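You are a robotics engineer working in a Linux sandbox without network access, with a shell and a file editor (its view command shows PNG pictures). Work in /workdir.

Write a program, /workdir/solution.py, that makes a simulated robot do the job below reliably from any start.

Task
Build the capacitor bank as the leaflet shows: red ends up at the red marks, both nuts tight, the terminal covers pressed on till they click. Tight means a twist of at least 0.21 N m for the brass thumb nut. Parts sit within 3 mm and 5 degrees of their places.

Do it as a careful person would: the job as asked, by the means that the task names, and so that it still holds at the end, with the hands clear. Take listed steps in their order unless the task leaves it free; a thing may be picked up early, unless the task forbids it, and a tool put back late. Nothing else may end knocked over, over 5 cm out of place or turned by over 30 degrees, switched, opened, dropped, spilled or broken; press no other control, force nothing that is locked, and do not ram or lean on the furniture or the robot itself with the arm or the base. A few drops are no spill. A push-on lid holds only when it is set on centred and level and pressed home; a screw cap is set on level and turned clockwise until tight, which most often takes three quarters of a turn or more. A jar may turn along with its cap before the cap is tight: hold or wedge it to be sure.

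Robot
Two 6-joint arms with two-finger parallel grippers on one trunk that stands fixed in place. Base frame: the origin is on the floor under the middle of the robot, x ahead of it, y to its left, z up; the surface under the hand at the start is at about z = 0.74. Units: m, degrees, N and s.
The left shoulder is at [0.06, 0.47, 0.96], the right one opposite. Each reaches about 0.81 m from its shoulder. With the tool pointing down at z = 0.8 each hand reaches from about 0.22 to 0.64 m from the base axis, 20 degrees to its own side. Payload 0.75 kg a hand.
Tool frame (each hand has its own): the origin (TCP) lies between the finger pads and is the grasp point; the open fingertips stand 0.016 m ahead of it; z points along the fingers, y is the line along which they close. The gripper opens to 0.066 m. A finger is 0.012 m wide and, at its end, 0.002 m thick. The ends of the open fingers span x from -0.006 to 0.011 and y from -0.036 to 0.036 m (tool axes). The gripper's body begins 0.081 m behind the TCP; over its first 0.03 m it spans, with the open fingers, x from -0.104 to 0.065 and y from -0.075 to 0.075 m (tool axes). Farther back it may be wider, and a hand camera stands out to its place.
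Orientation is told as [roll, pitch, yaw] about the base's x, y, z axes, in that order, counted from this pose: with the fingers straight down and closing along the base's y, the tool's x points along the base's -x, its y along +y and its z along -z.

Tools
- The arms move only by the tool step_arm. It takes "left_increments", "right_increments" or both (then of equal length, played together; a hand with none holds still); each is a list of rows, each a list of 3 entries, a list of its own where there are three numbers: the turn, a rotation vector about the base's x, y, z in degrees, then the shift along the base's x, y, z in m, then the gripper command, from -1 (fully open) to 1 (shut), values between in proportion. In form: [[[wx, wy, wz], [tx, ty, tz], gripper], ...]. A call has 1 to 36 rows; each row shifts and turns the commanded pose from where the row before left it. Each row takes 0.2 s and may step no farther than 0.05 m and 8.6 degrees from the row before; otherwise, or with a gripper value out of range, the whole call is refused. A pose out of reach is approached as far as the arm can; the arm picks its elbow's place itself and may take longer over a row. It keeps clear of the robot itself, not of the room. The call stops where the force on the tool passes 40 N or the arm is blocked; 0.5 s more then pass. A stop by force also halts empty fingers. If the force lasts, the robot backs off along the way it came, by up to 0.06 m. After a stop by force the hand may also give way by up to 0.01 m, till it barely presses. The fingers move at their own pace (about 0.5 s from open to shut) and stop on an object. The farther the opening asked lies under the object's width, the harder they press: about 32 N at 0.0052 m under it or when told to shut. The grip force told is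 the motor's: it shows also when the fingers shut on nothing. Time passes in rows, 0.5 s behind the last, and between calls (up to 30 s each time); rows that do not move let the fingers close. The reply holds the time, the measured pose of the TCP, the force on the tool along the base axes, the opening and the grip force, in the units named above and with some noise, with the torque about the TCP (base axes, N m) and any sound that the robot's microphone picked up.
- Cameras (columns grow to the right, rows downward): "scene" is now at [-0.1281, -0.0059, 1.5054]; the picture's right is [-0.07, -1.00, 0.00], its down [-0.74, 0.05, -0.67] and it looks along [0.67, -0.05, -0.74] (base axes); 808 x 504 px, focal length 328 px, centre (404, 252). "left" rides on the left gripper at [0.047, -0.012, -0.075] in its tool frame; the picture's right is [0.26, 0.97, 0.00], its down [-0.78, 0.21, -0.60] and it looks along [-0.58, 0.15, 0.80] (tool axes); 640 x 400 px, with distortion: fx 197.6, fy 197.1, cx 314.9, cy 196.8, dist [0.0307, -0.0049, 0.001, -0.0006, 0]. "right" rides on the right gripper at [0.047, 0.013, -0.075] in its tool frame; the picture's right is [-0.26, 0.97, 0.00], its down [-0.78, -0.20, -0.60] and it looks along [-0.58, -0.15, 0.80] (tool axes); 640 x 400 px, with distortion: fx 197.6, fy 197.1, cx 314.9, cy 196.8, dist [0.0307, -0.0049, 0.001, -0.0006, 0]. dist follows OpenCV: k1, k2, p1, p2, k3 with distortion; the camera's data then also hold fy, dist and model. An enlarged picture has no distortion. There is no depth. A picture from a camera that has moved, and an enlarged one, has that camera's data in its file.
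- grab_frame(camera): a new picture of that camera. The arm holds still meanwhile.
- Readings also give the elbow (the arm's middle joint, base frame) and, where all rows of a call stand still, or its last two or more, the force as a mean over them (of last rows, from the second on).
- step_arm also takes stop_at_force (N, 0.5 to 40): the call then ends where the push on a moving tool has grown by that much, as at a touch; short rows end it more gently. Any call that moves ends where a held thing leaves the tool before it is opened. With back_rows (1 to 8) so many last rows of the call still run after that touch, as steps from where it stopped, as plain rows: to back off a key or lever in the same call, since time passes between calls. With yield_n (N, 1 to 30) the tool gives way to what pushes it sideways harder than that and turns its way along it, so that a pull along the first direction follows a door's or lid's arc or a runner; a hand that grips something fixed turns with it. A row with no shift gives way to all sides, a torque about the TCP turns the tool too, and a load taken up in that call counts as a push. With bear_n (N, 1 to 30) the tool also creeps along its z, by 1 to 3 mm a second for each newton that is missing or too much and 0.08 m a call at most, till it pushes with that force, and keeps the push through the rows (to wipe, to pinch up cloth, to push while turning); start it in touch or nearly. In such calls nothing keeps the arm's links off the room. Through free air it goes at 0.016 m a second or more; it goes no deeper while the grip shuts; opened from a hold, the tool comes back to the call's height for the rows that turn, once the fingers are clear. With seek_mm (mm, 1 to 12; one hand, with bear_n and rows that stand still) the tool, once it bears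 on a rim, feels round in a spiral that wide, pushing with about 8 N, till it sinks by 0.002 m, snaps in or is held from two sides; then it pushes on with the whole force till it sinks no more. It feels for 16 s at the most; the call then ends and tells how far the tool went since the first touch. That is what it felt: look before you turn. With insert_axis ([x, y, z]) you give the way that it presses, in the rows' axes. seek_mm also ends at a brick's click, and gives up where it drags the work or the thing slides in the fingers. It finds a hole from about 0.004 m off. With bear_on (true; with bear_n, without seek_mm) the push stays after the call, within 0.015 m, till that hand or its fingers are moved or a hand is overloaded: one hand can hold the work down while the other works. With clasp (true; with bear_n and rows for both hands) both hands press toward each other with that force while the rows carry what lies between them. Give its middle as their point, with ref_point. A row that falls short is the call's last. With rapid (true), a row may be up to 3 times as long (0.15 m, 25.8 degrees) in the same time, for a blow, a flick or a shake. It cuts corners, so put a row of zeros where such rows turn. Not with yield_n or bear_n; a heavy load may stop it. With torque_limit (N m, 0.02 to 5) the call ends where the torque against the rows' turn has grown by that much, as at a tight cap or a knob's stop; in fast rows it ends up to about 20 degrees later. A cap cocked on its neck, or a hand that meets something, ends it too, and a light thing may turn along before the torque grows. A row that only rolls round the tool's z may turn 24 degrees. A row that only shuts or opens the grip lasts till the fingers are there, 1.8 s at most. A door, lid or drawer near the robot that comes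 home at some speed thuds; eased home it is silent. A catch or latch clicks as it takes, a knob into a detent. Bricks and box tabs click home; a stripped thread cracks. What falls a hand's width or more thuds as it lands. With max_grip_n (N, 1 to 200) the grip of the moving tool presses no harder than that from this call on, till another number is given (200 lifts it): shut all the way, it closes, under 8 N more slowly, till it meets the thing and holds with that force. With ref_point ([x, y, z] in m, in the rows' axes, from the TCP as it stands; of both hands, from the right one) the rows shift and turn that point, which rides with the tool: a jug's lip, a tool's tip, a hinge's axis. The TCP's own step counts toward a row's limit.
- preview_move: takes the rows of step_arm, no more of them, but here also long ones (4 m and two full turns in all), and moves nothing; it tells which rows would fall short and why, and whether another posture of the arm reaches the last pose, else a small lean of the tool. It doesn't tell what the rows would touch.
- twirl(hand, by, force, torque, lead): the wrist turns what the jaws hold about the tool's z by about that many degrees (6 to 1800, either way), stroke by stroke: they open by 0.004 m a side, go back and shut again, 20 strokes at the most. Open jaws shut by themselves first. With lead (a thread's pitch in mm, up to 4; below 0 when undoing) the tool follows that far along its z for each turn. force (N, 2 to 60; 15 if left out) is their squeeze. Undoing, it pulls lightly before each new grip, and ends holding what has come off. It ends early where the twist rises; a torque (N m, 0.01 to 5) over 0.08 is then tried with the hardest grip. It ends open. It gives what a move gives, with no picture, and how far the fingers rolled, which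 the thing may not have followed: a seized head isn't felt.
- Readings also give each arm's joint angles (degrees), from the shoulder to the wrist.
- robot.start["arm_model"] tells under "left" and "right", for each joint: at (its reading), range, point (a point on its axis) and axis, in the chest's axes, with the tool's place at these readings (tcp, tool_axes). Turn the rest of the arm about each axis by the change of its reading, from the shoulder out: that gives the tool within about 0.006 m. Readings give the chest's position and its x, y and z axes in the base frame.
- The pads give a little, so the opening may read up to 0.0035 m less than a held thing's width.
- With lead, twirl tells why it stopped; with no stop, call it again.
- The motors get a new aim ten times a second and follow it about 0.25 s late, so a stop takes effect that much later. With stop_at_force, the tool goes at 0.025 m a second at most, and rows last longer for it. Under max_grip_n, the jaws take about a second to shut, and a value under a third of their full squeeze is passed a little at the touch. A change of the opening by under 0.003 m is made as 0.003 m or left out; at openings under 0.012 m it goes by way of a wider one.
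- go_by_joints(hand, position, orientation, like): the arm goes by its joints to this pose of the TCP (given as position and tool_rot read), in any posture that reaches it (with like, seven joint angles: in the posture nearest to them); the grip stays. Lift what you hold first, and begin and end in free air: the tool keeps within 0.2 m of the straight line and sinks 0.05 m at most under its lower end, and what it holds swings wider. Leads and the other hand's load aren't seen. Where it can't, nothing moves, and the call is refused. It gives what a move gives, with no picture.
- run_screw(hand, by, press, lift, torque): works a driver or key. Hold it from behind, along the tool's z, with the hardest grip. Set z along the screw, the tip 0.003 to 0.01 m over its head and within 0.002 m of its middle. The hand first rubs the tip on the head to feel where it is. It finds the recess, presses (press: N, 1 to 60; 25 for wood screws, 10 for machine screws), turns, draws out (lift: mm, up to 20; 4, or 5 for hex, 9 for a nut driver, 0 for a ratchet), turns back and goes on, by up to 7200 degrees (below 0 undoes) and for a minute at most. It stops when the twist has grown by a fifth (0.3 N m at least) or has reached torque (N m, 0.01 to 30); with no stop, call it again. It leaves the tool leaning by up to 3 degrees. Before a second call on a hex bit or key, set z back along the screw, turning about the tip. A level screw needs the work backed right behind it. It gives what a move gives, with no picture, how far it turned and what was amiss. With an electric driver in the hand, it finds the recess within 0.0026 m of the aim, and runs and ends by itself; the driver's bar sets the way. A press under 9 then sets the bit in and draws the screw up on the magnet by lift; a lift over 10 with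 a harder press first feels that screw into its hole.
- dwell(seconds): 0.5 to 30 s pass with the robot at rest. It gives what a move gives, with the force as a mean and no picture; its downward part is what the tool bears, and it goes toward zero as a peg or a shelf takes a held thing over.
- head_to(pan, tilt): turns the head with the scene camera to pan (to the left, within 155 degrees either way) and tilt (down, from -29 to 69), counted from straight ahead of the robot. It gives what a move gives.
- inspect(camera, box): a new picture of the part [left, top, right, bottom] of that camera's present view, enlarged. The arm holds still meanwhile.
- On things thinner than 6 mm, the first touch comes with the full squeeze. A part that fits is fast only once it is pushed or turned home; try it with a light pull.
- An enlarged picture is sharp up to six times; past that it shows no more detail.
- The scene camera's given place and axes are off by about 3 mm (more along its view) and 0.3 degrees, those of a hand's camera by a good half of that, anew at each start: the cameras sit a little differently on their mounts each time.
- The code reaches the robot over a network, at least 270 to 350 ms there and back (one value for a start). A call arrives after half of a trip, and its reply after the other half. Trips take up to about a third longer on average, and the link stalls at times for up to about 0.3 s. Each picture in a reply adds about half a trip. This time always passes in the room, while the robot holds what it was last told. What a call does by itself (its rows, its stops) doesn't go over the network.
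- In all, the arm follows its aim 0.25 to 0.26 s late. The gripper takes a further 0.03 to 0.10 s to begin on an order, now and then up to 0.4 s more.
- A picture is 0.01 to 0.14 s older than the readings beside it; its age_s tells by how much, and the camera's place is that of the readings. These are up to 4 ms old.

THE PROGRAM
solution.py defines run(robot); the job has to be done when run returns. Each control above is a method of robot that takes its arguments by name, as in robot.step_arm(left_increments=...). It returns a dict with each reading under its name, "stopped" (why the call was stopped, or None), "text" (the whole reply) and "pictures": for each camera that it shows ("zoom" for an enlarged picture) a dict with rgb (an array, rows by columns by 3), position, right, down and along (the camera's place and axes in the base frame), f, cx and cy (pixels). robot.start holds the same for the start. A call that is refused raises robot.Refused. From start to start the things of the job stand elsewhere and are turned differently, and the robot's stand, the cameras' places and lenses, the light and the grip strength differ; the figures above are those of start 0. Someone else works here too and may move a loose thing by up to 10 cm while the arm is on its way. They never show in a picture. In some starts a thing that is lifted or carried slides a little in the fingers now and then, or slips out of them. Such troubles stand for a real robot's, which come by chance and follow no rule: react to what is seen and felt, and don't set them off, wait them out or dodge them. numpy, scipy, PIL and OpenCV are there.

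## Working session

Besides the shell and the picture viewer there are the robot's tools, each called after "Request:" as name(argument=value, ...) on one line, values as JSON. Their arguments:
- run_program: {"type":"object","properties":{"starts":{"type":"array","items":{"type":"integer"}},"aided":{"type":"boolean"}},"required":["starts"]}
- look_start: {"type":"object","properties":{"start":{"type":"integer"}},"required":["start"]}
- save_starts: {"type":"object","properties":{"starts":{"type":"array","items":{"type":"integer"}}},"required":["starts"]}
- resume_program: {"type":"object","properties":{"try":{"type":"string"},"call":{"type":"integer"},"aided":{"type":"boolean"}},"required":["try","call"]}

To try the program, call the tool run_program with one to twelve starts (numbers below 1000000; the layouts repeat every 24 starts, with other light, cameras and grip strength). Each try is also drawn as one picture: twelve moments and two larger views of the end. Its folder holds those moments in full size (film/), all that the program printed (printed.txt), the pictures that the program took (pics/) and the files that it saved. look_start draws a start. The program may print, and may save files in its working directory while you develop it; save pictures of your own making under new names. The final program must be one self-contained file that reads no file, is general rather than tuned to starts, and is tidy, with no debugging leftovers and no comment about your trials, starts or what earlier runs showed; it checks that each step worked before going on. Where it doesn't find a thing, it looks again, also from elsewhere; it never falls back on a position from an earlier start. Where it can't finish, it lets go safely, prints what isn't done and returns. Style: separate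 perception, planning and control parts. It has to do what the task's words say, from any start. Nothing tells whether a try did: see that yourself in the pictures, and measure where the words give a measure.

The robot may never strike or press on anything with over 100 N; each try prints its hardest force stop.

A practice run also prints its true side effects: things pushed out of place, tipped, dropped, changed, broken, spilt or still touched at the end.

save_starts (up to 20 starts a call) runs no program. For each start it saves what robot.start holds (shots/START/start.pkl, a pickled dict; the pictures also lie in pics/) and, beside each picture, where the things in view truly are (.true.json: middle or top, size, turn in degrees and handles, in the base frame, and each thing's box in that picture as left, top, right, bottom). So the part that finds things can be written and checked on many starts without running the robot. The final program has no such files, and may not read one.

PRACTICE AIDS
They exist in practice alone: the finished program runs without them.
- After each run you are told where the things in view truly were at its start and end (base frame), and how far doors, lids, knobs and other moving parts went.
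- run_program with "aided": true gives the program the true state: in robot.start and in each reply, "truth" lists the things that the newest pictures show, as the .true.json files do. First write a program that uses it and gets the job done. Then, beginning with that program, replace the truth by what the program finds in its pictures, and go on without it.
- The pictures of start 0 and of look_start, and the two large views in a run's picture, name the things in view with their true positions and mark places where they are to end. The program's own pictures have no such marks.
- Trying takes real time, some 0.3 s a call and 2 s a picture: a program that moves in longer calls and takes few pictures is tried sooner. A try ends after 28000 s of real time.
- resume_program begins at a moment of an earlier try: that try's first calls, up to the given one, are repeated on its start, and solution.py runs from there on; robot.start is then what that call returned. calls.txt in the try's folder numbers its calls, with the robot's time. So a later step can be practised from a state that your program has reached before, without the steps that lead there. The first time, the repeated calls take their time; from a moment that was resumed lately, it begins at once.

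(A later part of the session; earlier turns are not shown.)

```bash
cd /workdir/dev; ls; ls src; wc -l src/*; cat build.sh; cat hook.py; cat exp7.py
```

```text
B0.pkl
B1.pkl
a.png
a.txt
an1.py
an10.py
an11.py
an12.py
an13.py
an14.py
an15.py
an2.py
an3.py
an4.py
an4b.py
an4c.py
an6.pkl
an6.py
an6b.py
an6c.py
an9.py
b.txt
build.sh
bundle.py
cal0.py
cal1.py
cal2.py
exp1.py
exp2.py
exp3.py
exp4.py
exp5.py
exp6.py
exp7.py
exp8.py
f_008_start6.jpg
f_008_start6.pkl
f_009_start1.jpg
f_009_start1.pkl
f_009_start10.jpg
f_009_start10.pkl
f_009_start11.jpg
f_009_start11.pkl
f_009_start13.jpg
f_009_start13.pkl
f_009_start2.jpg
f_009_start2.pkl
f_009_start7.jpg
f_009_start7.pkl
fing.py
fing2.py
g0.png
g1.png
g2.png
g3.png
g4.png
hold.py
hook.py
kin.py
lay.py
leads.npy
leaf.py
lib.py
ls5.py
mock.py
nt
ov0.py
parts0.py
parts1.py
plot.py
sh.py
sheet.py
sheet0.png
sheet10.png
simple.py
src
stats.py
t_find.py
t_plan.py
tools.py
tri.py
truth.txt
vis0.py
00_head.py
10_shapes.py
15_parts.py
20_vision.py
25_finder.py
40_arm.py
45_room.py
50_grips.py
60_control.py
70_job.py
75_work.py
   95 src/00_head.py
  180 src/10_shapes.py
   80 src/15_parts.py
  287 src/20_vision.py
  150 src/25_finder.py
  111 src/40_arm.py
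   70 src/45_room.py
  157 src/50_grips.py
  205 src/60_control.py
   87 src/70_job.py
  141 src/75_work.py
 1563 total
#!/bin/bash
# build.sh EXPERIMENT.py : development build;  build.sh : final build
cd /workdir/dev
python3 - "$@" <<'P'
import sys,glob
s='\n\n'.join(open(f).read().rstrip()+'\n' for f in sorted(glob.glob('src/*.py')))
if len(sys.argv)>1:
    s+='\n\n'+open('hook.py').read()+'\n'+'\n'.join(open(f).read() for f in sys.argv[1:])
else:
    s=''.join(l for l in s.splitlines(True) if '#DEV' not in l)
compile(s,'solution.py','exec')
open('/workdir/solution.py','w').write(s)
P
# ---------------- development harness (never in the final program) ----------------
import pickle, time, traceback, sys, base64, zlib
np.set_printoptions(precision=2,suppress=True,linewidth=200)
class Logged:
    def __init__(s,robot):
        s.robot=robot; s.start=robot.start; s.Refused=robot.Refused; s.n=0; s.f=open('log.pkl','wb'); s.t0=time.time(); s.t=0
        pickle.dump(('start',{},robot.start),s.f)
    def __getattr__(s,name):
        if name.startswith('__'): raise AttributeError(name)
        def call(**k):
            s.n+=1
            r=getattr(s.robot,name)(**k); s.t=r.get('t',s.t)
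            rr=dict(r)
            if rr.get('pictures'): rr['pictures']={c:{**p,'rgb':cv2.imencode('.jpg',p['rgb'],[1,97,cv2.IMWRITE_JPEG_SAMPLING_FACTOR,cv2.IMWRITE_JPEG_SAMPLING_FACTOR_444])[1]} for c,p in rr['pictures'].items()}
            pickle.dump((name,k,rr),s.f); s.f.flush()
            extra=[l for l in r.get('text','').split('\n') if not l.startswith(('left_','right_','chest','head pan','t:','taken','left joints','right joints','stops so far')) and l.strip()] if name not in('grab_frame','inspect') else []
            if extra or r.get('stopped'): note('  !',name,r.get('stopped'),extra)
            return r
        return call
ROBOT=None; NOTES=open('notes.txt','w')
def note(*a):
    print(f'[{ROBOT.n if ROBOT else 0}]',*a,file=NOTES,flush=True)
def tw(t): return np.round(np.r_[t[:3]*1e3,t[3:]/DEG],1)
def overlay(tr,name,crop=False):
    v=tr.view; im=(255*np.clip(v.rgb,0,1)[:,:,::-1]**0.8).astype(np.uint8).copy()
    if len(tr.rows):
        off,sure=tr.match(2.5)
        for p,n,a,s in zip(tr.pixels,tr.normal,off,sure):
            c=(0,255,0) if s>0.2 and abs(a)<1.2 else (255,0,255); t=n[::-1]*(1,-1)*1.5
            cv2.line(im,tuple(np.round((p-t)*8).astype(int).tolist()),tuple(np.round((p+t)*8).astype(int).tolist()),c,1,cv2.LINE_AA,3)
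    cv2.imwrite(f'o{ROBOT.n:04d}_{name}.jpg',im)

RESUME=None
def _ids(robot):
    d={('shape',k):v for k,v in SHAPES.items()}; d.update({('f',k):v for k,v in FINGERS.items()})
    d.update({('g',k):v for k,v in globals().items() if isinstance(v,(type,Shape)) and k[0].isupper()}); d['robot',0]=robot
    return d
def checkpoint(obj,label):
    back={id(v):k for k,v in _ids(ROBOT).items()}
    class P(pickle.Pickler):
        def persistent_id(s,o): return back.get(id(o))
    with open(f'state_{ROBOT.n}.pkl','wb') as f: P(f).dump((ROBOT.n,obj))
    note('=====',label,f't={ROBOT.t:.0f} real={time.time()-ROBOT.t0:.0f}')
def restore(path):
    d=_ids(ROBOT)
    class U(pickle.Unpickler):
        def persistent_load(s,k): return d[tuple(k)]
    ROBOT.n,obj=U(open(path,'rb')).load()
    return obj
def run(robot):
    global ROBOT; ROBOT=robot=Logged(robot)
    try: job(robot)
    except Exception: note(traceback.format_exc())
def job(robot):
    B=Worker(robot); rig=B.rig
    for arm in rig.arms.values(): B.park(arm)
    rig.call('head_to',pan=0,tilt=52)
    B.survey()
    B.calibrate(rig.left); B.park(rig.left); B.calibrate(rig.right)
    arm=rig.right; B.places=leaflet(); B.feel_floor(arm)
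    for place in B.places[:3]:
        checkpoint(B,place.name)
        goal=B.holder.T@place.T
        (cost,tool),part=min(((plan_carry(arm,B.room(arm,[p]),p,goal,place.depth+0.02),p) for p in B.loose if p.kind==place.kind),key=lambda o:o[0][0])
        B.pick(arm,part,tool); B.put(arm,place)
    checkpoint(B,'end')
```

```bash
cd /workdir/dev; cat src/00_head.py src/10_shapes.py src/15_parts.py
```

```text
"""Builds the capacitor bank of the leaflet with two arms.

The file has five parts: geometry, the shapes of the parts, perception, planning and control.
Lengths are in metres and angles in radians, except in the shape tables, which are in millimetres.
"""
import functools
import itertools

import cv2
import numpy as np
from scipy.spatial import ConvexHull
from scipy.spatial.transform import Rotation

cv2.setNumThreads(1)

# ======================================================================================
# Geometry
# ======================================================================================

MM = 1e-3
DEG = np.pi / 180
X, Y, Z = np.eye(3)


def unit(v):
    v = np.asarray(v, float)
    return v / np.maximum(np.linalg.norm(v, axis=-1, keepdims=True), 1e-12)


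def size(v):
    return float(np.linalg.norm(v))


def turn(rotvec):
    return Rotation.from_rotvec(rotvec).as_matrix()


def rotvec(R):
    return Rotation.from_matrix(R).as_rotvec()


def swing(a, b):
    """The least rotation that takes direction a to direction b."""
    axis = np.cross(a, b)
    if size(axis) < 1e-9:
        axis = np.cross(a, X if abs(unit(a)[0]) < 0.9 else Y) * 1e-9
    return turn(unit(axis) * np.arctan2(size(axis), np.dot(a, b)))


def angle(a, b):
    return float(np.arctan2(size(np.cross(a, b)), np.dot(a, b)))


def pose(p=(0, 0, 0), R=None):
    T = np.eye(4)
    T[:3, 3] = p
    if R is not None:
        T[:3, :3] = R
    return T


def inverse(T):
    return pose(-T[:3, :3].T @ T[:3, 3], T[:3, :3].T)


def carry(T, points):
    return np.asarray(points) @ T[:3, :3].T + T[:3, 3]


def shifted(T, shift):
    return pose(T[:3, 3] + shift, T[:3, :3])


def turned(T, R, pivot):
    return pose(pivot + R @ (T[:3, 3] - pivot), R @ T[:3, :3])


def nudged(T, twist):
    """T after a twist: a shift, then a rotation vector about T's origin, both in base axes."""
    return pose(T[:3, 3] + twist[:3], turn(twist[3:]) @ T[:3, :3])


def twist_between(A, B):
    return np.r_[B[:3, 3] - A[:3, 3], rotvec(B[:3, :3] @ A[:3, :3].T)]


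def slack(shift_mm, turn_deg, axes=None):
    """How far a pose may be off, as columns of twists (one standard deviation each)."""
    spread = np.r_[np.ones(3) * shift_mm * MM, np.ones(3) * turn_deg * DEG]
    basis = np.kron(np.eye(2), np.eye(3) if axes is None else axes) * spread
    return basis[:, spread > 0]


def covariance(basis):
    return basis @ basis.T
# ======================================================================================
# Shapes of the parts (millimetres)
# ======================================================================================

# The colour qualities by which an edge is told from its background.
PALE, DARK, RED, BLUE, GREEN, BRASS, STEEL = range(7)
NONE = -1
TELLING = [BLUE, RED, GREEN, BRASS, DARK, STEEL, PALE, NONE]   # of two tints that meet, the earlier tells more


class Drum:
    """An upright solid cylinder."""

    def __init__(self, x, y, radius, low, high):
        self.centre = np.array([x, y]) * MM
        self.radius, self.low, self.high = radius * MM, low * MM, high * MM

    def blocks(self, start, ray):
        flat, run = start[:, :2] - self.centre, ray[:, :2]
        a, b = (run * run).sum(1) + 1e-15, (flat * run).sum(1)
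        root = b * b - a * ((flat * flat).sum(1) - self.radius ** 2)
        half = np.sqrt(np.maximum(root, 0))
        rise = np.where(np.abs(ray[:, 2]) < 1e-9, 1e-9, ray[:, 2])
        ends = (np.array([[self.low], [self.high]]) - start[:, 2]) / rise
        enter = np.maximum(np.maximum((-b - half) / a, ends.min(0)), 0)
        leave = np.minimum(np.minimum((-b + half) / a, ends.max(0)), 1)
        return (root > 0) & (enter < leave)

    def distance(self, points):
        side = np.linalg.norm(points[..., :2] - self.centre, axis=-1) - self.radius
        end = np.maximum(self.low - points[..., 2], points[..., 2] - self.high)
        return np.hypot(np.maximum(side, 0), np.maximum(end, 0)) + np.minimum(np.maximum(side, end), 0)

    def surface(self, step):
        heights = np.linspace(self.low, self.high, int((self.high - self.low) / step) + 2)
        rings = [(self.radius, z) for z in heights] + [(r, z) for r in np.arange(0, self.radius, step) for z in heights[[0, -1]]]
        return np.array([(*(self.centre + r * np.array([np.cos(a), np.sin(a)])), z)
                         for r, z in rings for a in np.arange(0, 2 * np.pi, step / max(r, step))])


class Hull:
    """A convex solid, which may have upright round holes (x, y, radius)."""

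    def __init__(self, corners, holes=(), margin=0.0):
        self.corners = np.array(corners, float) * MM
        self.planes = np.unique(ConvexHull(self.corners).equations.round(7), axis=0)
        self.planes[:, 3] -= margin * MM
        self.holes = np.array(holes, float).reshape(-1, 3) * MM

    def blocks(self, start, ray):
        height = start @ self.planes[:, :3].T + self.planes[:, 3]
        rate = ray @ self.planes[:, :3].T
        at = -height / np.where(np.abs(rate) < 1e-12, 1e-12, rate)
        enter = np.where(rate <= -1e-12, at, 0).max(1).clip(0)
        leave = np.where(rate > -1e-12, at, 1).min(1).clip(None, 1)
        hit = enter < leave
        for x, y, radius in self.holes:
            ends = [start[:, :2] + t[:, None] * ray[:, :2] - (x, y) for t in (enter, leave)]
            hit &= np.linalg.norm(ends, axis=2).max(0) > radius
        return hit

    def distance(self, points):
        return (points @ self.planes[:, :3].T + self.planes[:, 3]).max(-1)

    def surface(self, step):
        points = [self.corners]
        for triangle in self.corners[ConvexHull(self.corners).simplices]:
            count = int(size(np.ptp(triangle, axis=0)) / step * 1.5) + 1
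            points.append(np.array([(i, j, count - i - j) for i in range(count + 1) for j in range(count + 1 - i)])
                          @ triangle / count)
        points = np.vstack(points)
        return points[np.unique(np.round(points / step), axis=0, return_index=True)[1]]


def box(xs, ys, zs, holes=(), margin=0.0):
    return Hull(list(itertools.product(xs, ys, zs)), holes, margin)


def rectangle(x, y, half_x, half_y, corner=0.0, step=3.0):
    """Samples of an outline: places, outward normals and lengths."""
    rows = []
    for normal in np.array([[1.0, 0], [0, 1], [-1, 0], [0, -1]]):
        along = np.array([-normal[1], normal[0]])
        out, half = (half_x, half_y - corner) if normal[0] else (half_y, half_x - corner)
        count = max(1, round(2 * half / step))
        for s in (np.arange(count) + 0.5) / count * 2 - 1:
            rows.append([*((x, y) + normal * out + along * s * half), *normal, 2 * half / count])
        if corner:
            slant = unit(normal + along)
            rows.append([*((x, y) + normal * (out - corner) + along * half + slant * corner), *slant, corner])
    return np.array(rows)


def circle(x, y, radius, step=3.0, hole=False):
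    count = max(16, round(2 * np.pi * radius / step))
    around = np.arange(count) * 2 * np.pi / count
    radial = np.c_[np.cos(around), np.sin(around)]
    return np.c_[(x, y) + radius * radial, -radial if hole else radial, np.full(count, 2 * np.pi * radius / count)]


class Shape:
    """The edges, round flanks and solids of a part, in its own frame."""

    def __init__(self):
        self.edges = np.zeros((0, 22))
        self.flanks = []
        self.solids = []

    def probes(self):
        """Points all over the surface, the closer the smaller the solid."""
        return np.vstack([solid.surface(0.006 if len(self.edges) else 0.012) for solid in self.solids])

    def bounds(self):
        return self.probes.min(0), self.probes.max(0)

    def distance(self, points):
        return np.min([solid.distance(points) for solid in self.solids], 0)

    def add_edge(self, outline, z, first, second, crease=NONE):
        """An edge between two faces, each given as (normal, way into the face, tint).

        The directions are (outward, upward) pairs. Where both faces show, the first has more of the crease's tint.
        """
        count = len(outline)
        out = np.c_[outline[:, 2:4], np.zeros(count)]
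        directions = [d[0] * out + d[1] * Z for face in (first, second) for d in face[:2]]
        rows = np.c_[outline[:, :2] * MM, np.full(count, z * MM), np.cross(Z, out), np.hstack(directions),
                     np.tile([first[2], second[2], crease], (count, 1)), outline[:, 4] * MM]
        self.edges = np.vstack([self.edges, rows])

    def add_paint(self, outline, z, tint):
        self.add_edge(outline, z, ((0, 1), (-1, 0), tint), ((0, 1), (1, 0), NONE), tint)

    def add_plate(self, half_x, half_y, corner, low, high, tint, holes=(), step=3.0, crease=PALE, foot=None):
        foot = tint if foot is None else foot
        for outline in [rectangle(0, 0, half_x, half_y, corner, step)] + [circle(*h, step, True) for h in holes]:
            self.add_edge(outline, high, ((0, 1), (-1, 0), tint), ((1, 0), (0, -1), foot), crease)
            self.add_edge(outline, low, ((0, -1), (-1, 0), tint), ((1, 0), (0, 1), foot))
        self.solids.append(box((-half_x, half_x), (-half_y, half_y), (low, high), holes))
        return self

    def add_lathe(self, profile, y=0.0, step=3.0):
        """A round body. The profile runs upward as (radius, z, tint of the face that begins there)."""
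        faces = []
        for (r0, z0, tint), (r1, z1, _) in zip(profile, profile[1:]):
            run = unit([r1 - r0, z1 - z0])
            faces.append(((run[1], -run[0]), run, tint))
            if z1 > z0:
                self.solids.append(Drum(0, y, min(r0, r1), z0, z1))
            if r0 == r1 and z1 - z0 > 2.5 and tint != NONE:
                self.flanks.append((y * MM, r0 * MM, z0 * MM, z1 * MM, tint, step * MM))
        for (radius, z, _), below, above in zip(profile[1:], faces, faces[1:]):
            pair = sorted([(below[0], -below[1], below[2]), above], key=lambda face: TELLING.index(face[2]))
            crease = pair[0][2] if pair[0][2] != pair[1][2] else NONE
            self.add_edge(circle(0, y, radius, step), z, *pair, crease)
        return self

    def outline(self, eye):
        """The edges that face a camera at eye: places, tangents, ways into the part, tints and lengths."""
        e = self.edges
        sight = unit(eye - e[:, :3])
        first, second = (e[:, 6:9] * sight).sum(1), (e[:, 12:15] * sight).sum(1)
        tint = np.where(first > 0, np.where(second > 0, e[:, 20], e[:, 18]), np.where(second > 0, e[:, 19], NONE))
        lift = unit(e[:, 6:9] + e[:, 12:15])
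        flatter = np.where((first > second)[:, None], e[:, 9:12], -e[:, 15:18])
        inward = np.where((np.minimum(first, second) > 0)[:, None], flatter, -lift)
        rows = [np.c_[e[:, :6], inward, lift, tint, e[:, 21]][tint != NONE]]
        for y, radius, low, high, tint, step in self.flanks:
            away = eye[:2] - (0, y)
            if size(away) > radius * 1.05:
                count = max(2, round((high - low) / step))
                for side in (-1, 1):
                    around = np.arctan2(away[1], away[0]) + side * np.arccos(radius / size(away))
                    out = np.array([np.cos(around), np.sin(around), 0])
                    row = np.tile(np.r_[radius * out + y * Y, Z, -out, out, tint, (high - low) / count], (count, 1))
                    row[:, 2] = low + (np.arange(count) + 0.5) / count * (high - low)
                    rows.append(row)
        return np.vstack(rows)
# The holder's frame: origin on its floor, y along the row of cells toward the red end, z up.
SLOTS = [130 - 52 * k for k in range(6)]
POSTS = (184, -184)
POST_TOP = 118


def holder_shape():
    shape = Shape().add_plate(37.2, 204.3, 5, -14, 0, DARK, step=8, crease=NONE, foot=NONE)
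    for side in (-1, 1):
        for y in POSTS:
            shape.add_paint(rectangle(25 * side, y, 8.2, 16.2), 0, RED if y > 0 else PALE)
        for y in SLOTS[0::2]:
            long, short = rectangle(33 * side, y, 1.4, 8.2, step=2), rectangle(33 * side, y, 4.5, 1.4, step=1.5)
            shape.add_paint(long[np.abs(long[:, 1] - y) > 2.5], 0, RED)
            shape.add_paint(short[np.abs(short[:, 0] - 33 * side) > 2.5], 0, RED)
        for y in SLOTS[1::2]:
            shape.add_paint(rectangle(33 * side, y, 1.4, 8.2, step=2), 0, PALE)
        shape.solids += [box((21 * side, 28 * side), (y - 11, y + 11), (0, 15)) for y in SLOTS]
    for y in POSTS:
        shape.add_lathe([(8.8, 0, DARK), (8.8, 64, DARK), (3.9, 64, STEEL), (3.9, POST_TOP - 2, STEEL),
                         (2, POST_TOP, STEEL), (0, POST_TOP, NONE)], y)
    return shape


def cell_shape():
    """Origin in the middle, z toward the red end."""
    return Shape().add_lathe([
        (0, -44, STEEL), (6, -44, STEEL), (6, -40, STEEL), (13, -40, STEEL), (13, -38, STEEL), (21.2, -38, STEEL),
        (22.9, -36.2, STEEL), (22.9, -25.9, BLUE), (22.9, 25.9, RED), (22.9, 36.2, RED), (21.2, 38, RED),
        (13, 38, STEEL), (13, 40, STEEL), (6, 40, STEEL), (6, 44, STEEL), (0, 44, NONE)])


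def terminal_shape(tint):
    return Shape().add_lathe([(0, 0, BRASS), (13.8, 0, BRASS), (13.8, 4.5, BRASS), (13, 5, BRASS), (8.85, 5, tint),
                              (8.85, 15.6, tint), (6.85, 17.6, tint), (3.9, 17.6, BRASS), (3.9, 31.5, BRASS),
                              (2, 33.3, BRASS), (0, 33.3, NONE)], step=2)


def cover_shape(tint):
    return Shape().add_lathe([(0, 0, tint), (10, 0, tint), (10, 17, tint), (8.75, 20.8, tint), (0, 20.8, NONE)], step=2)


def finger_shape(side):
    """One finger in the tool's frame, with the hand shut."""
    shape = Shape()
    blade = [(6, 0, 18), (-6, 0, 18), (6, 2.5, 18), (-6, 2.5, 18), (18, 7, -36), (22, 19.5, -38), (-33, 10, -54),
             (-33, 26, -54), (20, 8, -59), (20, 26, -59)]
    knuckle = [(x, y, z) for x, z in [(18, -36), (24, -42), (26, -51), (23, -57), (0, -57)] for y in (8, 26)]
    root = itertools.product((-23, 21), (8, 26), (-57, -90))
    shape.solids = [Hull(np.array(list(corners)) * (1, side, 1), margin=1.0) for corners in (blade, knuckle, root)]
    return shape


def blocks(*solids):
    """A shape without edges: it only hides things and stands in the way."""
    shape = Shape()
    shape.solids = list(solids)
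    return shape


POST_HOLES = [(0, y, 4.7) for y in POSTS]
SHAPES = {
    "holder": holder_shape(),
    "cell": cell_shape(),
    "link": Shape().add_plate(11.9, 39, 3, -2.5, 2.5, STEEL, [(0, 26, 6.8), (0, -26, 6.8)], crease=STEEL, foot=NONE),
    "spacer": Shape().add_plate(29, 198, 4, -3, 3, PALE, [(0, y, 23.7) for y in SLOTS] + POST_HOLES, 5, foot=NONE),
    "bar": Shape().add_plate(17, 198, 4, -5, 5, GREEN, [(0, 130, 10.5), (0, -130, 10.5)] + POST_HOLES, 5),
    "red terminal": terminal_shape(RED),
    "white terminal": terminal_shape(STEEL),
    "nut": Shape().add_lathe([(0, 0, NONE), (8, 0, NONE), (8, 3.8, NONE), (13.55, 3.8, BRASS), (13.55, 13, BRASS),
                              (4.3, 13, STEEL), (0, 13, NONE)], step=2),
    "red cover": cover_shape(RED),
    "black cover": cover_shape(DARK),
}
FINGERS = {side: finger_shape(side) for side in (-1, 1)}
HAND = blocks(box((-104, 65), (-75, 75), (-111, -81)), box((-60, 45), (-40, 40), (-230, -111)),
              box((38, 65), (-25, 25), (-81, -64)))
LIMB = blocks(box((-32, 32), (-32, 32), (-25, 325)))
DECK = blocks(box((-400, 185), (-700, 700), (700, 835)))   # the robot's own, in the base frame
LEAFLET = blocks(Hull([(x, y, z) for x, z in [(211, -14), (355, 256), (355, -14)] for y in (-212, 212)]))   # from the holder
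```

```bash
cd /workdir/dev; cat src/20_vision.py
```

```text
# ======================================================================================
# Perception: fitting shapes to pictures
# ======================================================================================

class Body:
    """A thing with a shape and a believed pose in the base frame."""

    def __init__(self, shape, T, kind=""):
        self.shape, self.T, self.kind = shape, T, kind

    @property
    def p(self):
        return self.T[:3, 3]

    @property
    def axis(self):
        return self.T[:3, 2]


def tints(rgb):
    """The colour qualities of white-balanced pixels (0 to 1), in the order of their numbers."""
    r, g, b = rgb[..., 0], rgb[..., 1], rgb[..., 2]
    warm = np.minimum(r, g)
    low, high = np.minimum(warm, b), np.maximum(np.maximum(r, g), b)
    scale = 1 / (high + 0.06)
    pale = 0.45 * np.log(low + 0.04)
    return np.stack([pale, -0.45 * np.log(high + 0.04),
                     np.maximum((r - np.maximum(g, b)) * scale - 0.15, 0),
                     np.maximum((b - np.maximum(r, g)) * scale, 0),
                     np.maximum((g - np.maximum(r, b)) * scale, 0) * 2,
                     np.maximum((warm - b - 2 * np.maximum(g - r, 0)) * scale, 0) * 1.2,
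                     pale], -1)


def greyness(rgb):
    """1 for pixels without colour, 0 for those with a clear one."""
    return np.clip((0.42 - np.ptp(rgb, axis=-1) / (rgb.max(-1) + 0.1)) / 0.14, 0, 1)


class View:
    """A picture. Its camera sits at mount in the frame T, which is the hand for a hand's camera."""

    def __init__(self, picture, T, mount, white=(1, 1, 1)):
        self.rgb = picture["rgb"].astype(np.float32) / (255 * np.array(white, np.float32))
        self.focal = np.array([picture["f"], picture.get("fy", picture["f"])])
        self.centre = np.array([picture["cx"], picture["cy"]]) - 0.5
        self.bend = picture.get("dist")
        self.T, self.mount = T, mount
        self.screens = []   # bodies that only hide others

    @property
    def camera(self):
        return self.T @ self.mount

    def project(self, points):
        """Pixels of points; those behind or far beside the camera come out far off the picture."""
        local = carry(inverse(self.camera), points)
        flat = local[..., :2] / np.maximum(local[..., 2:], 1e-4)
        if self.bend is not None:
            k1, k2, p1, p2, _ = self.bend
            a, b = flat[..., 0], flat[..., 1]
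            square = np.minimum(a * a + b * b, 5.0)
            flat = flat * (1 + k1 * square + k2 * square ** 2)[..., None] + np.stack(
                [2 * p1 * a * b + p2 * (square + 2 * a * a), p1 * (square + 2 * b * b) + 2 * p2 * a * b], -1
            ) * (square < 5.0)[..., None]
        return np.where(local[..., 2:] > 1e-3, flat * self.focal + self.centre, -1e4)

    def rays(self, pixels):
        flat = (np.array(pixels, float) - self.centre) / self.focal
        if self.bend is not None:
            flat = cv2.undistortPoints(flat.reshape(-1, 1, 2), np.eye(3), np.array(self.bend)).reshape(flat.shape)
        return unit(np.concatenate([flat, np.ones_like(flat[..., :1])], -1) @ self.camera[:3, :3].T)

    def on_level(self, pixels, z):
        rays, eye = self.rays(pixels), self.camera[:3, 3]
        return eye + rays * (z - eye[2]) / rays[..., 2:]

    def inside(self, pixels, border=3):
        return ((pixels > border) & (pixels < np.array(self.rgb.shape[1::-1]) - 1 - border)).all(-1)

    def sample(self, pixels):
        pixels = pixels.astype(np.float32)
        return cv2.remap(self.rgb, pixels[..., 0], pixels[..., 1], cv2.INTER_LINEAR, borderMode=cv2.BORDER_REPLICATE)

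    def hidden(self, points, bodies):
        covered = np.zeros(len(points), bool)
        for body in list(bodies) + self.screens:
            back = inverse(body.T)
            open_ones = np.flatnonzero(~covered)
            start = carry(back, points[open_ones])
            ray = carry(back, self.camera[:3, 3]) - start
            for solid in body.shape.solids:
                covered[open_ones[solid.blocks(start, ray)]] = True
        return covered


class Trace:
    """The edges of some bodies that should show in a view."""

    def __init__(self, view, bodies, others=()):
        self.view, self.bodies = view, bodies
        eye = view.camera[:3, 3]
        rows = [body.shape.outline(carry(inverse(body.T), eye)) for body in bodies]
        self.owner = np.repeat(np.arange(len(bodies)), [len(r) for r in rows])
        self.rows = np.vstack(rows)
        self.update()
        self.keep(view.inside(self.pixels) & (self.weight > 0.02))
        lifted = self.points + 0.5 * MM * (self.world[:, 3] + unit(eye - self.points))
        self.keep(~view.hidden(lifted, list(bodies) + [b for b in others if b not in bodies]))

    def keep(self, chosen):
        self.rows, self.owner = self.rows[chosen], self.owner[chosen]
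        self.update()

    def update(self):
        """Projects the edges anew from the present poses."""
        poses = np.array([body.T for body in self.bodies])[self.owner]
        self.world = np.einsum("nij,nkj->nki", poses[:, :3, :3], self.rows[:, :12].reshape(-1, 4, 3))
        self.points = self.world[:, 0] + poses[:, :3, 3]
        self.tint = self.rows[:, 12].astype(int)
        self.pixels = self.view.project(self.points)
        along, inward = (self.view.project(self.points + 1e-4 * self.world[:, k]) - self.pixels for k in (1, 2))
        self.normal = unit(along[:, ::-1] * (1, -1))
        self.normal *= np.where((self.normal * inward).sum(1) < 0, -1, 1)[:, None]
        self.weight = np.minimum(np.linalg.norm(along, axis=1) / 1e-4 * self.rows[:, 13] / 5, 1.5)

    @property
    def keys(self):
        """For each edge: its tint * 8 + the direction of its normal, in eighths of a turn."""
        return self.tint * 8 + np.round(np.arctan2(self.normal[:, 1], self.normal[:, 0]) / (np.pi / 4)).astype(int) % 8

    def motion(self, thing):
        """How the pixels move with a twist of a body or of the view (rows by 2 by 6)."""
        camera = self.view.camera
        local = carry(inverse(camera), self.points)
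        per_shift = (camera[:3, :2].T[None] - (local[:, :2] / local[:, 2:])[:, :, None] * camera[:3, 2]) \
            * (self.view.focal[0] / local[:, 2])[:, None, None]
        rates = np.concatenate([per_shift, np.cross((self.points - thing.T[:3, 3])[:, None], per_shift)], 2)
        if thing is self.view:
            return -rates
        return rates * np.array([body is thing for body in self.bodies])[self.owner][:, None, None]

    def match(self, reach):
        """Looks for each edge along its normal. Gives the offsets in pixels and how sure each is (0 to 1)."""
        if not len(self.rows):
            return np.zeros(0), np.zeros(0)
        stride = 0.5 if reach < 5 else 1.0
        pad, near = int(2 / stride), int(1 / stride)
        steps = np.arange(-round(reach / stride) - pad, round(reach / stride) + pad + 1) * stride
        line = self.pixels[:, None] + steps[:, None] * self.normal[:, None]
        aside = 1.1 * (self.normal[:, ::-1] * (1, -1))[:, None]
        colours = sum(self.view.sample(line + k * aside) for k in (-1, 0, 1)) / 3
        quality = np.take_along_axis(tints(colours), self.tint[:, None, None], 2)[..., 0]
        count, span = len(steps) - 2 * pad, int(np.ceil(1.5 / stride))

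        def change(values, offset, width):
            return values[:, pad + offset + width:][:, :count] - values[:, pad + offset - width:][:, :count]

        rise = change(quality, 0, span)
        rise = np.where((self.tint == STEEL)[:, None], np.abs(rise) * greyness(colours[:, 2 * pad:]), rise)
        before, here, after = (np.linalg.norm(change(colours, k, near), axis=2) for k in (-1, 0, 1))
        sure = np.clip((rise - 0.02) / 0.13, 0, 1) * ((here >= before) & (here >= after) & (here > 0.025))
        offsets = steps[pad:-pad]
        best = np.argmax(sure * (1 + np.clip(rise, 0, 0.6)) * np.exp(-(offsets / reach) ** 2), 1)
        before, here, after, sure = (a[np.arange(len(best)), best] for a in (before, here, after, sure))
        fine = 0.5 * (before - after) / np.minimum(before - 2 * here + after, -1e-6)
        return offsets[best] + stride * np.clip(fine, -0.5, 0.5), sure

    def support(self, body=None, tolerance=1.2):
        """The share of the edges that the picture bears out, and how much edge is in sight."""
        offsets, sure = self.match(2.5)
        weight = self.weight * np.array([body in (None, b) for b in self.bodies])[self.owner]
        seen = (np.abs(offsets) < tolerance) * np.minimum(2 * sure, 1)
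        telling = weight * np.where(self.tint == STEEL, 0.35, 1)
        return float(telling @ seen / (telling.sum() + 1e-6)), float(weight.sum())


BLUR = 0.4   # pixels by which all edges of a picture may lie inside or outside their true places


def refine(views, bodies, free, others=(), reaches=(6, 3, 2), priors=None):
    """Moves the free things ({view or body: slack}) till the bodies' edges lie on those in the pictures.

    The slack counts from the pose in priors, or else from the present one. Gives the traces and, for each free
    thing, the covariance of its twist.
    """
    origin = {thing: (priors or {}).get(thing, thing.T) for thing in free}
    ends = np.cumsum([0] + [basis.shape[1] for basis in free.values()])
    part = {thing: slice(a, b) for thing, a, b in zip(free, ends, ends[1:])}
    x = np.concatenate([np.linalg.lstsq(basis, twist_between(origin[thing], thing.T), rcond=None)[0]
                        for thing, basis in free.items()] + [[0]])
    for number, reach in enumerate(reaches):
        if number in (0, len(reaches) - 1):
            traces = [Trace(view, bodies, others) for view in views]
        for _ in range(2):
            rates, offsets, weights = [], [], []
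            for trace in traces:
                offset, sure = trace.match(reach)
                rates.append(np.column_stack([np.einsum("ni,nij->nj", trace.normal, trace.motion(thing)) @ basis
                                              for thing, basis in free.items()] + [np.full(len(offset), BLUR)]))
                offsets.append(offset)
                weights.append(sure * trace.weight / 0.45 ** 2)
            rates, offsets, weights = np.vstack(rates), np.concatenate(offsets), np.concatenate(weights)
            step, x[-1] = np.zeros(len(x)), 0
            for width in np.array([0.6, 0.4, 0.25, 0.25]) * reach:
                robust = weights / (1 + ((offsets - rates @ step) / width) ** 2) ** 2
                firmness = rates.T @ (rates * robust[:, None]) + np.eye(len(x))
                step = np.linalg.solve(firmness, rates.T @ (robust * offsets) - x)
            x = x + step
            for thing, basis in free.items():
                thing.T = nudged(origin[thing], basis @ x[part[thing]])
            for trace in traces:
                trace.update()
    spread = np.linalg.inv(firmness)
    return traces, {thing: basis @ spread[part[thing], part[thing]] @ basis.T for thing, basis in free.items()}


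def edge_distances(view, window, keys, shrink):
    """For each key (tint * 8 + direction): the distance from each pixel of the window to such an edge."""
    (left, top), (right, bottom) = window
    patch = cv2.resize(view.rgb[top:bottom, left:right], None, fx=1 / shrink, fy=1 / shrink,
                       interpolation=cv2.INTER_AREA)
    qualities = tints(cv2.GaussianBlur(patch, (0, 0), 0.8))
    maps = np.zeros((len(keys),) + patch.shape[:2], np.float32)
    for tint in set(keys // 8):
        dx, dy = (cv2.Sobel(qualities[..., tint] * 1000, cv2.CV_32F, a, 1 - a) for a in (1, 0))
        rows, columns = np.nonzero(cv2.Canny(dx.astype(np.int16), dy.astype(np.int16), 200, 330, L2gradient=True))
        heading = np.arctan2(dy[rows, columns], dx[rows, columns])
        for index in np.flatnonzero(keys // 8 == tint):
            way = keys[index] % 8 * np.pi / 4
            agree = np.cos(heading - way)
            chosen = agree > 0.78
            if tint == STEEL:
                within = patch[(rows + round(2 * np.sin(way))).clip(0, len(patch) - 1),
                               (columns + round(2 * np.cos(way))).clip(0, patch.shape[1] - 1)]
                chosen = (np.abs(agree) > 0.78) & (greyness(within) > 0.5)
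            clear = np.ones(patch.shape[:2], np.uint8)
            clear[rows[chosen], columns[chosen]] = 0
            maps[index] = np.minimum(cv2.distanceTransform(clear, cv2.DIST_L2, 3), 100) * shrink
    return maps


def search(view, bodies, thing, basis, others=(), count=1200):
    """Moves one thing (the view or a body), within its slack, to where the edges fit best."""
    trace = Trace(view, bodies, others)
    if len(trace.rows) < 8:
        return
    dice = np.random.default_rng(0)
    if len(trace.rows) > 220:
        trace.keep(dice.choice(len(trace.rows), 220, replace=False, p=trace.weight / trace.weight.sum()))
        trace.weight = np.ones(220)
    rates = trace.motion(thing) @ basis
    metric = np.einsum("nij,nik->jk", rates, rates) / len(rates)
    spread = np.sqrt(np.trace(metric))
    if spread < 1.5:
        return
    limit = np.array(view.rgb.shape[1::-1])
    window = np.clip([trace.pixels.min(0) - 3 * spread - 8, trace.pixels.max(0) + 3 * spread + 8], 0, limit).astype(int)
    keys, layer = np.unique(trace.keys, return_inverse=True)
    shrink = 2 if np.prod(window[1] - window[0]) > 90000 else 1
    maps = edge_distances(view, window, keys, shrink)
    weight = trace.weight / trace.weight.sum()
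    flat_rates = rates.reshape(-1, basis.shape[1]).T.astype(np.float32) / shrink
    base = ((trace.pixels - window[0] + 0.5) / shrink).astype(np.float32)

    def cost(tries, cap):
        at = (base + (tries.astype(np.float32) @ flat_rates).reshape(len(tries), -1, 2)).astype(np.int32)
        far = maps[layer, at[..., 1].clip(0, maps.shape[1] - 1), at[..., 0].clip(0, maps.shape[2] - 1)]
        return np.minimum(far / cap, 1) @ weight + 0.004 * (tries ** 2).sum(1)

    tries = dice.normal(size=(count, basis.shape[1])) * dice.uniform(0.3, 1.6, (count, 1))
    for cap in np.geomspace(max(0.7 * spread, 3.0), 2.5, 7):
        best = tries[np.argsort(cost(tries, cap))[:24]]
        stride = np.linalg.cholesky(np.linalg.inv(np.eye(len(metric)) * 4 + metric / (0.25 * cap) ** 2))
        steps = dice.normal(size=(count // 2, len(metric))) * dice.uniform(0.3, 1.5, (count // 2, 1))
        tries = np.vstack([best, best[dice.integers(24, size=count // 2)] + steps @ stride.T])
    thing.T = nudged(thing.T, basis @ tries[np.argmin(cost(tries, 2.5))])


def locate(view, bodies, thing, basis, others=(), also=None):
    """Searches for the pose of one thing and refines it, along with the things in also ({thing: slack})."""
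    priors = {thing: thing.T}
    search(view, bodies, thing, basis, others)
    (trace,), spreads = refine([view], bodies, {thing: basis, **(also or {})}, others, priors=priors)
    return trace, spreads[thing]
```

```bash
cd /workdir/dev; cat src/25_finder.py
```

```text
# ======================================================================================
# Perception: finding the parts on the table
# ======================================================================================

TABLE = 0.74
BENCH = np.array([[0.20, -0.66], [0.78, 0.40]])   # the corners of the stretch of table that is searched
COUNTS = {"holder": 1, "bar": 1, "spacer": 1, "cell": 6, "link": 5, "red terminal": 1, "white terminal": 1, "nut": 2,
          "red cover": 1, "black cover": 1}
ON_SIDE = turn(Y * np.pi / 2)
UPSIDE_DOWN = turn(X * np.pi)


def rest_poses(kind, fallen=False):
    """The ways in which a part may lie over the base's origin: as it was laid out, or after a fall."""
    def ways(height, R=np.eye(3), yaws=(0,)):
        return [pose((0, 0, TABLE + height * MM), turn(Z * yaw * DEG) @ R) for yaw in yaws]

    if kind == "holder":
        return ways(14, yaws=[a + b for a in (0, 180) for b in range(-6, 7, 3)])
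    if kind in ("spacer", "bar"):
        return ways(20, yaws=range(-90, 90, 3) if fallen else range(-9, 10, 3))
    if kind == "cell":
        return ways(52) + ways(52, UPSIDE_DOWN) + ways(23, ON_SIDE, range(0, 360, 18))
    if kind == "link":
        return ways(2.5 if fallen else 16.5, yaws=range(0, 180, 12))
    if not fallen:
        return ways(0)
    if kind == "nut":
        return ways(13, UPSIDE_DOWN) + ways(13.5, ON_SIDE, range(0, 360, 30))
    if kind.endswith("cover"):
        return ways(20.8, UPSIDE_DOWN) + ways(10, ON_SIDE, range(0, 360, 30))
    return ways(13, turn(Y * 108 * DEG), range(0, 360, 24))


def lying_slack(body, shift_mm, yaw_deg, height_mm=1.0, tilt_deg=0.3):
    """The slack of a thing that lies on something level."""
    return slack(np.array([shift_mm, shift_mm, height_mm]), np.array([tilt_deg, tilt_deg, yaw_deg]))


def stitch(wide, tiles):
    """Joins enlarged pictures, given by their boxes, into one, with the brightness of the wide picture."""
    boxes = np.array(list(tiles))
    zoom = round(next(iter(tiles.values()))["f"] / wide["f"])
    left, top = boxes[:, :2].min(0)
    rgb = np.zeros((*(boxes[:, 2:].max(0) - (left, top))[::-1] * zoom, 3), np.float32)
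    for (x0, y0, x1, y1), tile in tiles.items():
        model = wide["rgb"][y0:y1, x0:x1]
        small = cv2.resize(tile["rgb"], model.shape[1::-1], interpolation=cv2.INTER_AREA)
        fair = np.maximum(model, small).max(2) < 245
        gain = (model[fair].sum(0) + 1.0) / (small[fair].sum(0) + 1.0)
        rgb[(y0 - top) * zoom:(y1 - top) * zoom, (x0 - left) * zoom:(x1 - left) * zoom] = tile["rgb"] * gain
    return dict(wide, rgb=rgb, f=wide["f"] * zoom, cx=(wide["cx"] - left) * zoom, cy=(wide["cy"] - top) * zoom)


def white_of(view):
    """The colour in which a camera sees the pale table."""
    spots = np.stack(np.meshgrid(*np.linspace(*BENCH, 60).T, [TABLE]), -1).reshape(-1, 3)
    pixels = view.project(spots)
    colours = view.sample(pixels[view.inside(pixels)][None])[0]
    colours = colours[(colours.max(1) < 0.98) & (colours.min(1) > 0.55 * colours.max(1))]
    white = np.median(colours[colours.sum(1) >= np.median(colours.sum(1))], 0) if len(colours) > 30 else np.ones(3)
    return white / white.max()


def overlap(a, b):
    """Whether two bodies take up the same room."""
    return size(a.p - b.p) < 18 * MM or any(one.shape.distance(carry(inverse(one.T), other.p + 3 * MM * Z)) < 0
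                                            for one, other in ((a, b), (b, a)))


def level_grid(half, step):
    steps = np.arange(-half, half + step / 2, step)
    return np.stack(np.meshgrid(steps, steps, [0]), -1).reshape(-1, 3)


class Finder:
    """Searches a view for parts, by the distance of their edges from those in the picture."""

    PATCH, STEP, SHRINK = 0.15, 0.005, 2

    def __init__(self, view):
        self.view = view
        self.maps = edge_distances(view, ((0, 0), view.rgb.shape[1::-1]), np.arange(56), self.SHRINK)

    def misfit(self, points, keys, offsets, reach):
        """How far the edge points, at each offset, lie from like edges in the picture: 0 to 1 at reach."""
        view = self.view
        local = carry(inverse(view.camera), points).astype(np.float32) \
            + (offsets @ view.camera[:3, :3]).astype(np.float32)[:, None]
        columns, rows = (((local[..., k] / local[..., 2] * view.focal[k] + view.centre[k] + 0.5) / self.SHRINK)
                         .astype(np.int32).clip(0, self.maps.shape[2 - k] - 1) for k in (0, 1))
        return np.minimum(self.maps[keys, rows, columns] / (reach * view.focal[0] / local[0, 0, 2]), 1).mean(1)

    def guesses(self, kind, rests, area, screens):
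        """Poses that a kind of part may have within an area, the likeliest first."""
        dice, coarse, fine = np.random.default_rng(0), [], []
        offsets = level_grid(self.PATCH / 2, self.STEP)
        for x, y in itertools.product(*(np.arange(a, b, self.PATCH) + self.PATCH / 2 for a, b in area.T)):
            spots = offsets + (x, y, rests[0][2, 3] + 0.012)
            taken = self.view.hidden(spots, screens) | (spots[:, :2] > area[1]).any(1) \
                | ~self.view.inside(self.view.project(spots))
            for rest in rests:
                body = Body(SHAPES[kind], shifted(rest, (x, y, 0)))
                trace = Trace(self.view, [body])
                if len(trace.rows) < 12 or taken.all():
                    continue
                trace.keep(dice.choice(len(trace.rows), 64, p=trace.weight / trace.weight.sum()))
                cost = self.misfit(trace.points, trace.keys, offsets, 1.4 * self.STEP) + taken
                for _ in range(6):
                    best = np.argmin(cost)
                    coarse.append((cost[best], shifted(body.T, offsets[best]), trace.points - body.p, trace.keys))
                    cost[np.abs(offsets - offsets[best]).max(1) < 0.015] = 1
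        offsets = level_grid(self.STEP, self.STEP / 4)
        for _, T, spokes, keys in sorted(coarse, key=lambda item: item[0])[:400]:
            yaws = [turn(Z * k * min(0.002 / np.abs(spokes).max(), 0.06)) for k in range(-3, 4)]
            cost = np.array([self.misfit(T[:3, 3] + spokes @ R.T, keys, offsets, 0.5 * self.STEP) for R in yaws])
            yaw, best = np.unravel_index(np.argmin(cost), cost.shape)
            fine.append((cost.min(), shifted(turned(T, yaws[yaw], T[:3, 3]), offsets[best])))
        return [T for _, T in sorted(fine, key=lambda item: item[0])]

    def mark(self, body, others):
        """How well the picture bears a body out; a half-hidden one counts for less."""
        share, in_sight = Trace(self.view, [body], others).support()
        return share * np.interp(in_sight / (Trace(self.view, [body]).weight.sum() + 1e-6), (0, 0.4, 1), (0, 0.8, 1))

    def find(self, kind, count, known, area=BENCH, fallen=False):
        """Up to count parts of a kind, other than the known bodies."""
        long = kind in ("holder", "spacer", "bar")
        tried, pool, sure = [], [], []
        for T in self.guesses(kind, rest_poses(kind, fallen), area, [b for b in known if not len(b.shape.edges)]):
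            body = Body(SHAPES[kind], T, kind)
            if sum(size(T[:3, 3] - p) < 0.015 for p in tried) > 2 or any(overlap(body, b) for b in known + sure):
                continue
            tried.append(body.p)
            locate(self.view, [body], body, lying_slack(body, 3, 1.5 if long else 8), known + sure)
            if not any(overlap(body, b) for b in known):
                pool.append(body)
                if self.mark(body, known + sure) > {"cell": 0.68, "link": 0.8}.get(kind, 0.88 if long else 0.75) and not any(overlap(body, b) for b in sure):
                    sure.append(body)
            if len(sure) == count or len(tried) > 12 + 6 * count:
                break
        found = []
        while pool and len(found) < count:
            marks = [self.mark(body, known + found) for body in pool]
            note(kind, np.sort(marks)[::-1][:3], len(tried), pool[np.argmax(marks)].p)  #DEV
            if max(marks) < (0.7 if kind == "link" else 0.55):
                break
            found.append(pool[np.argmax(marks)])
            pool = [body for body in pool if not overlap(body, found[-1])]
        return found
```

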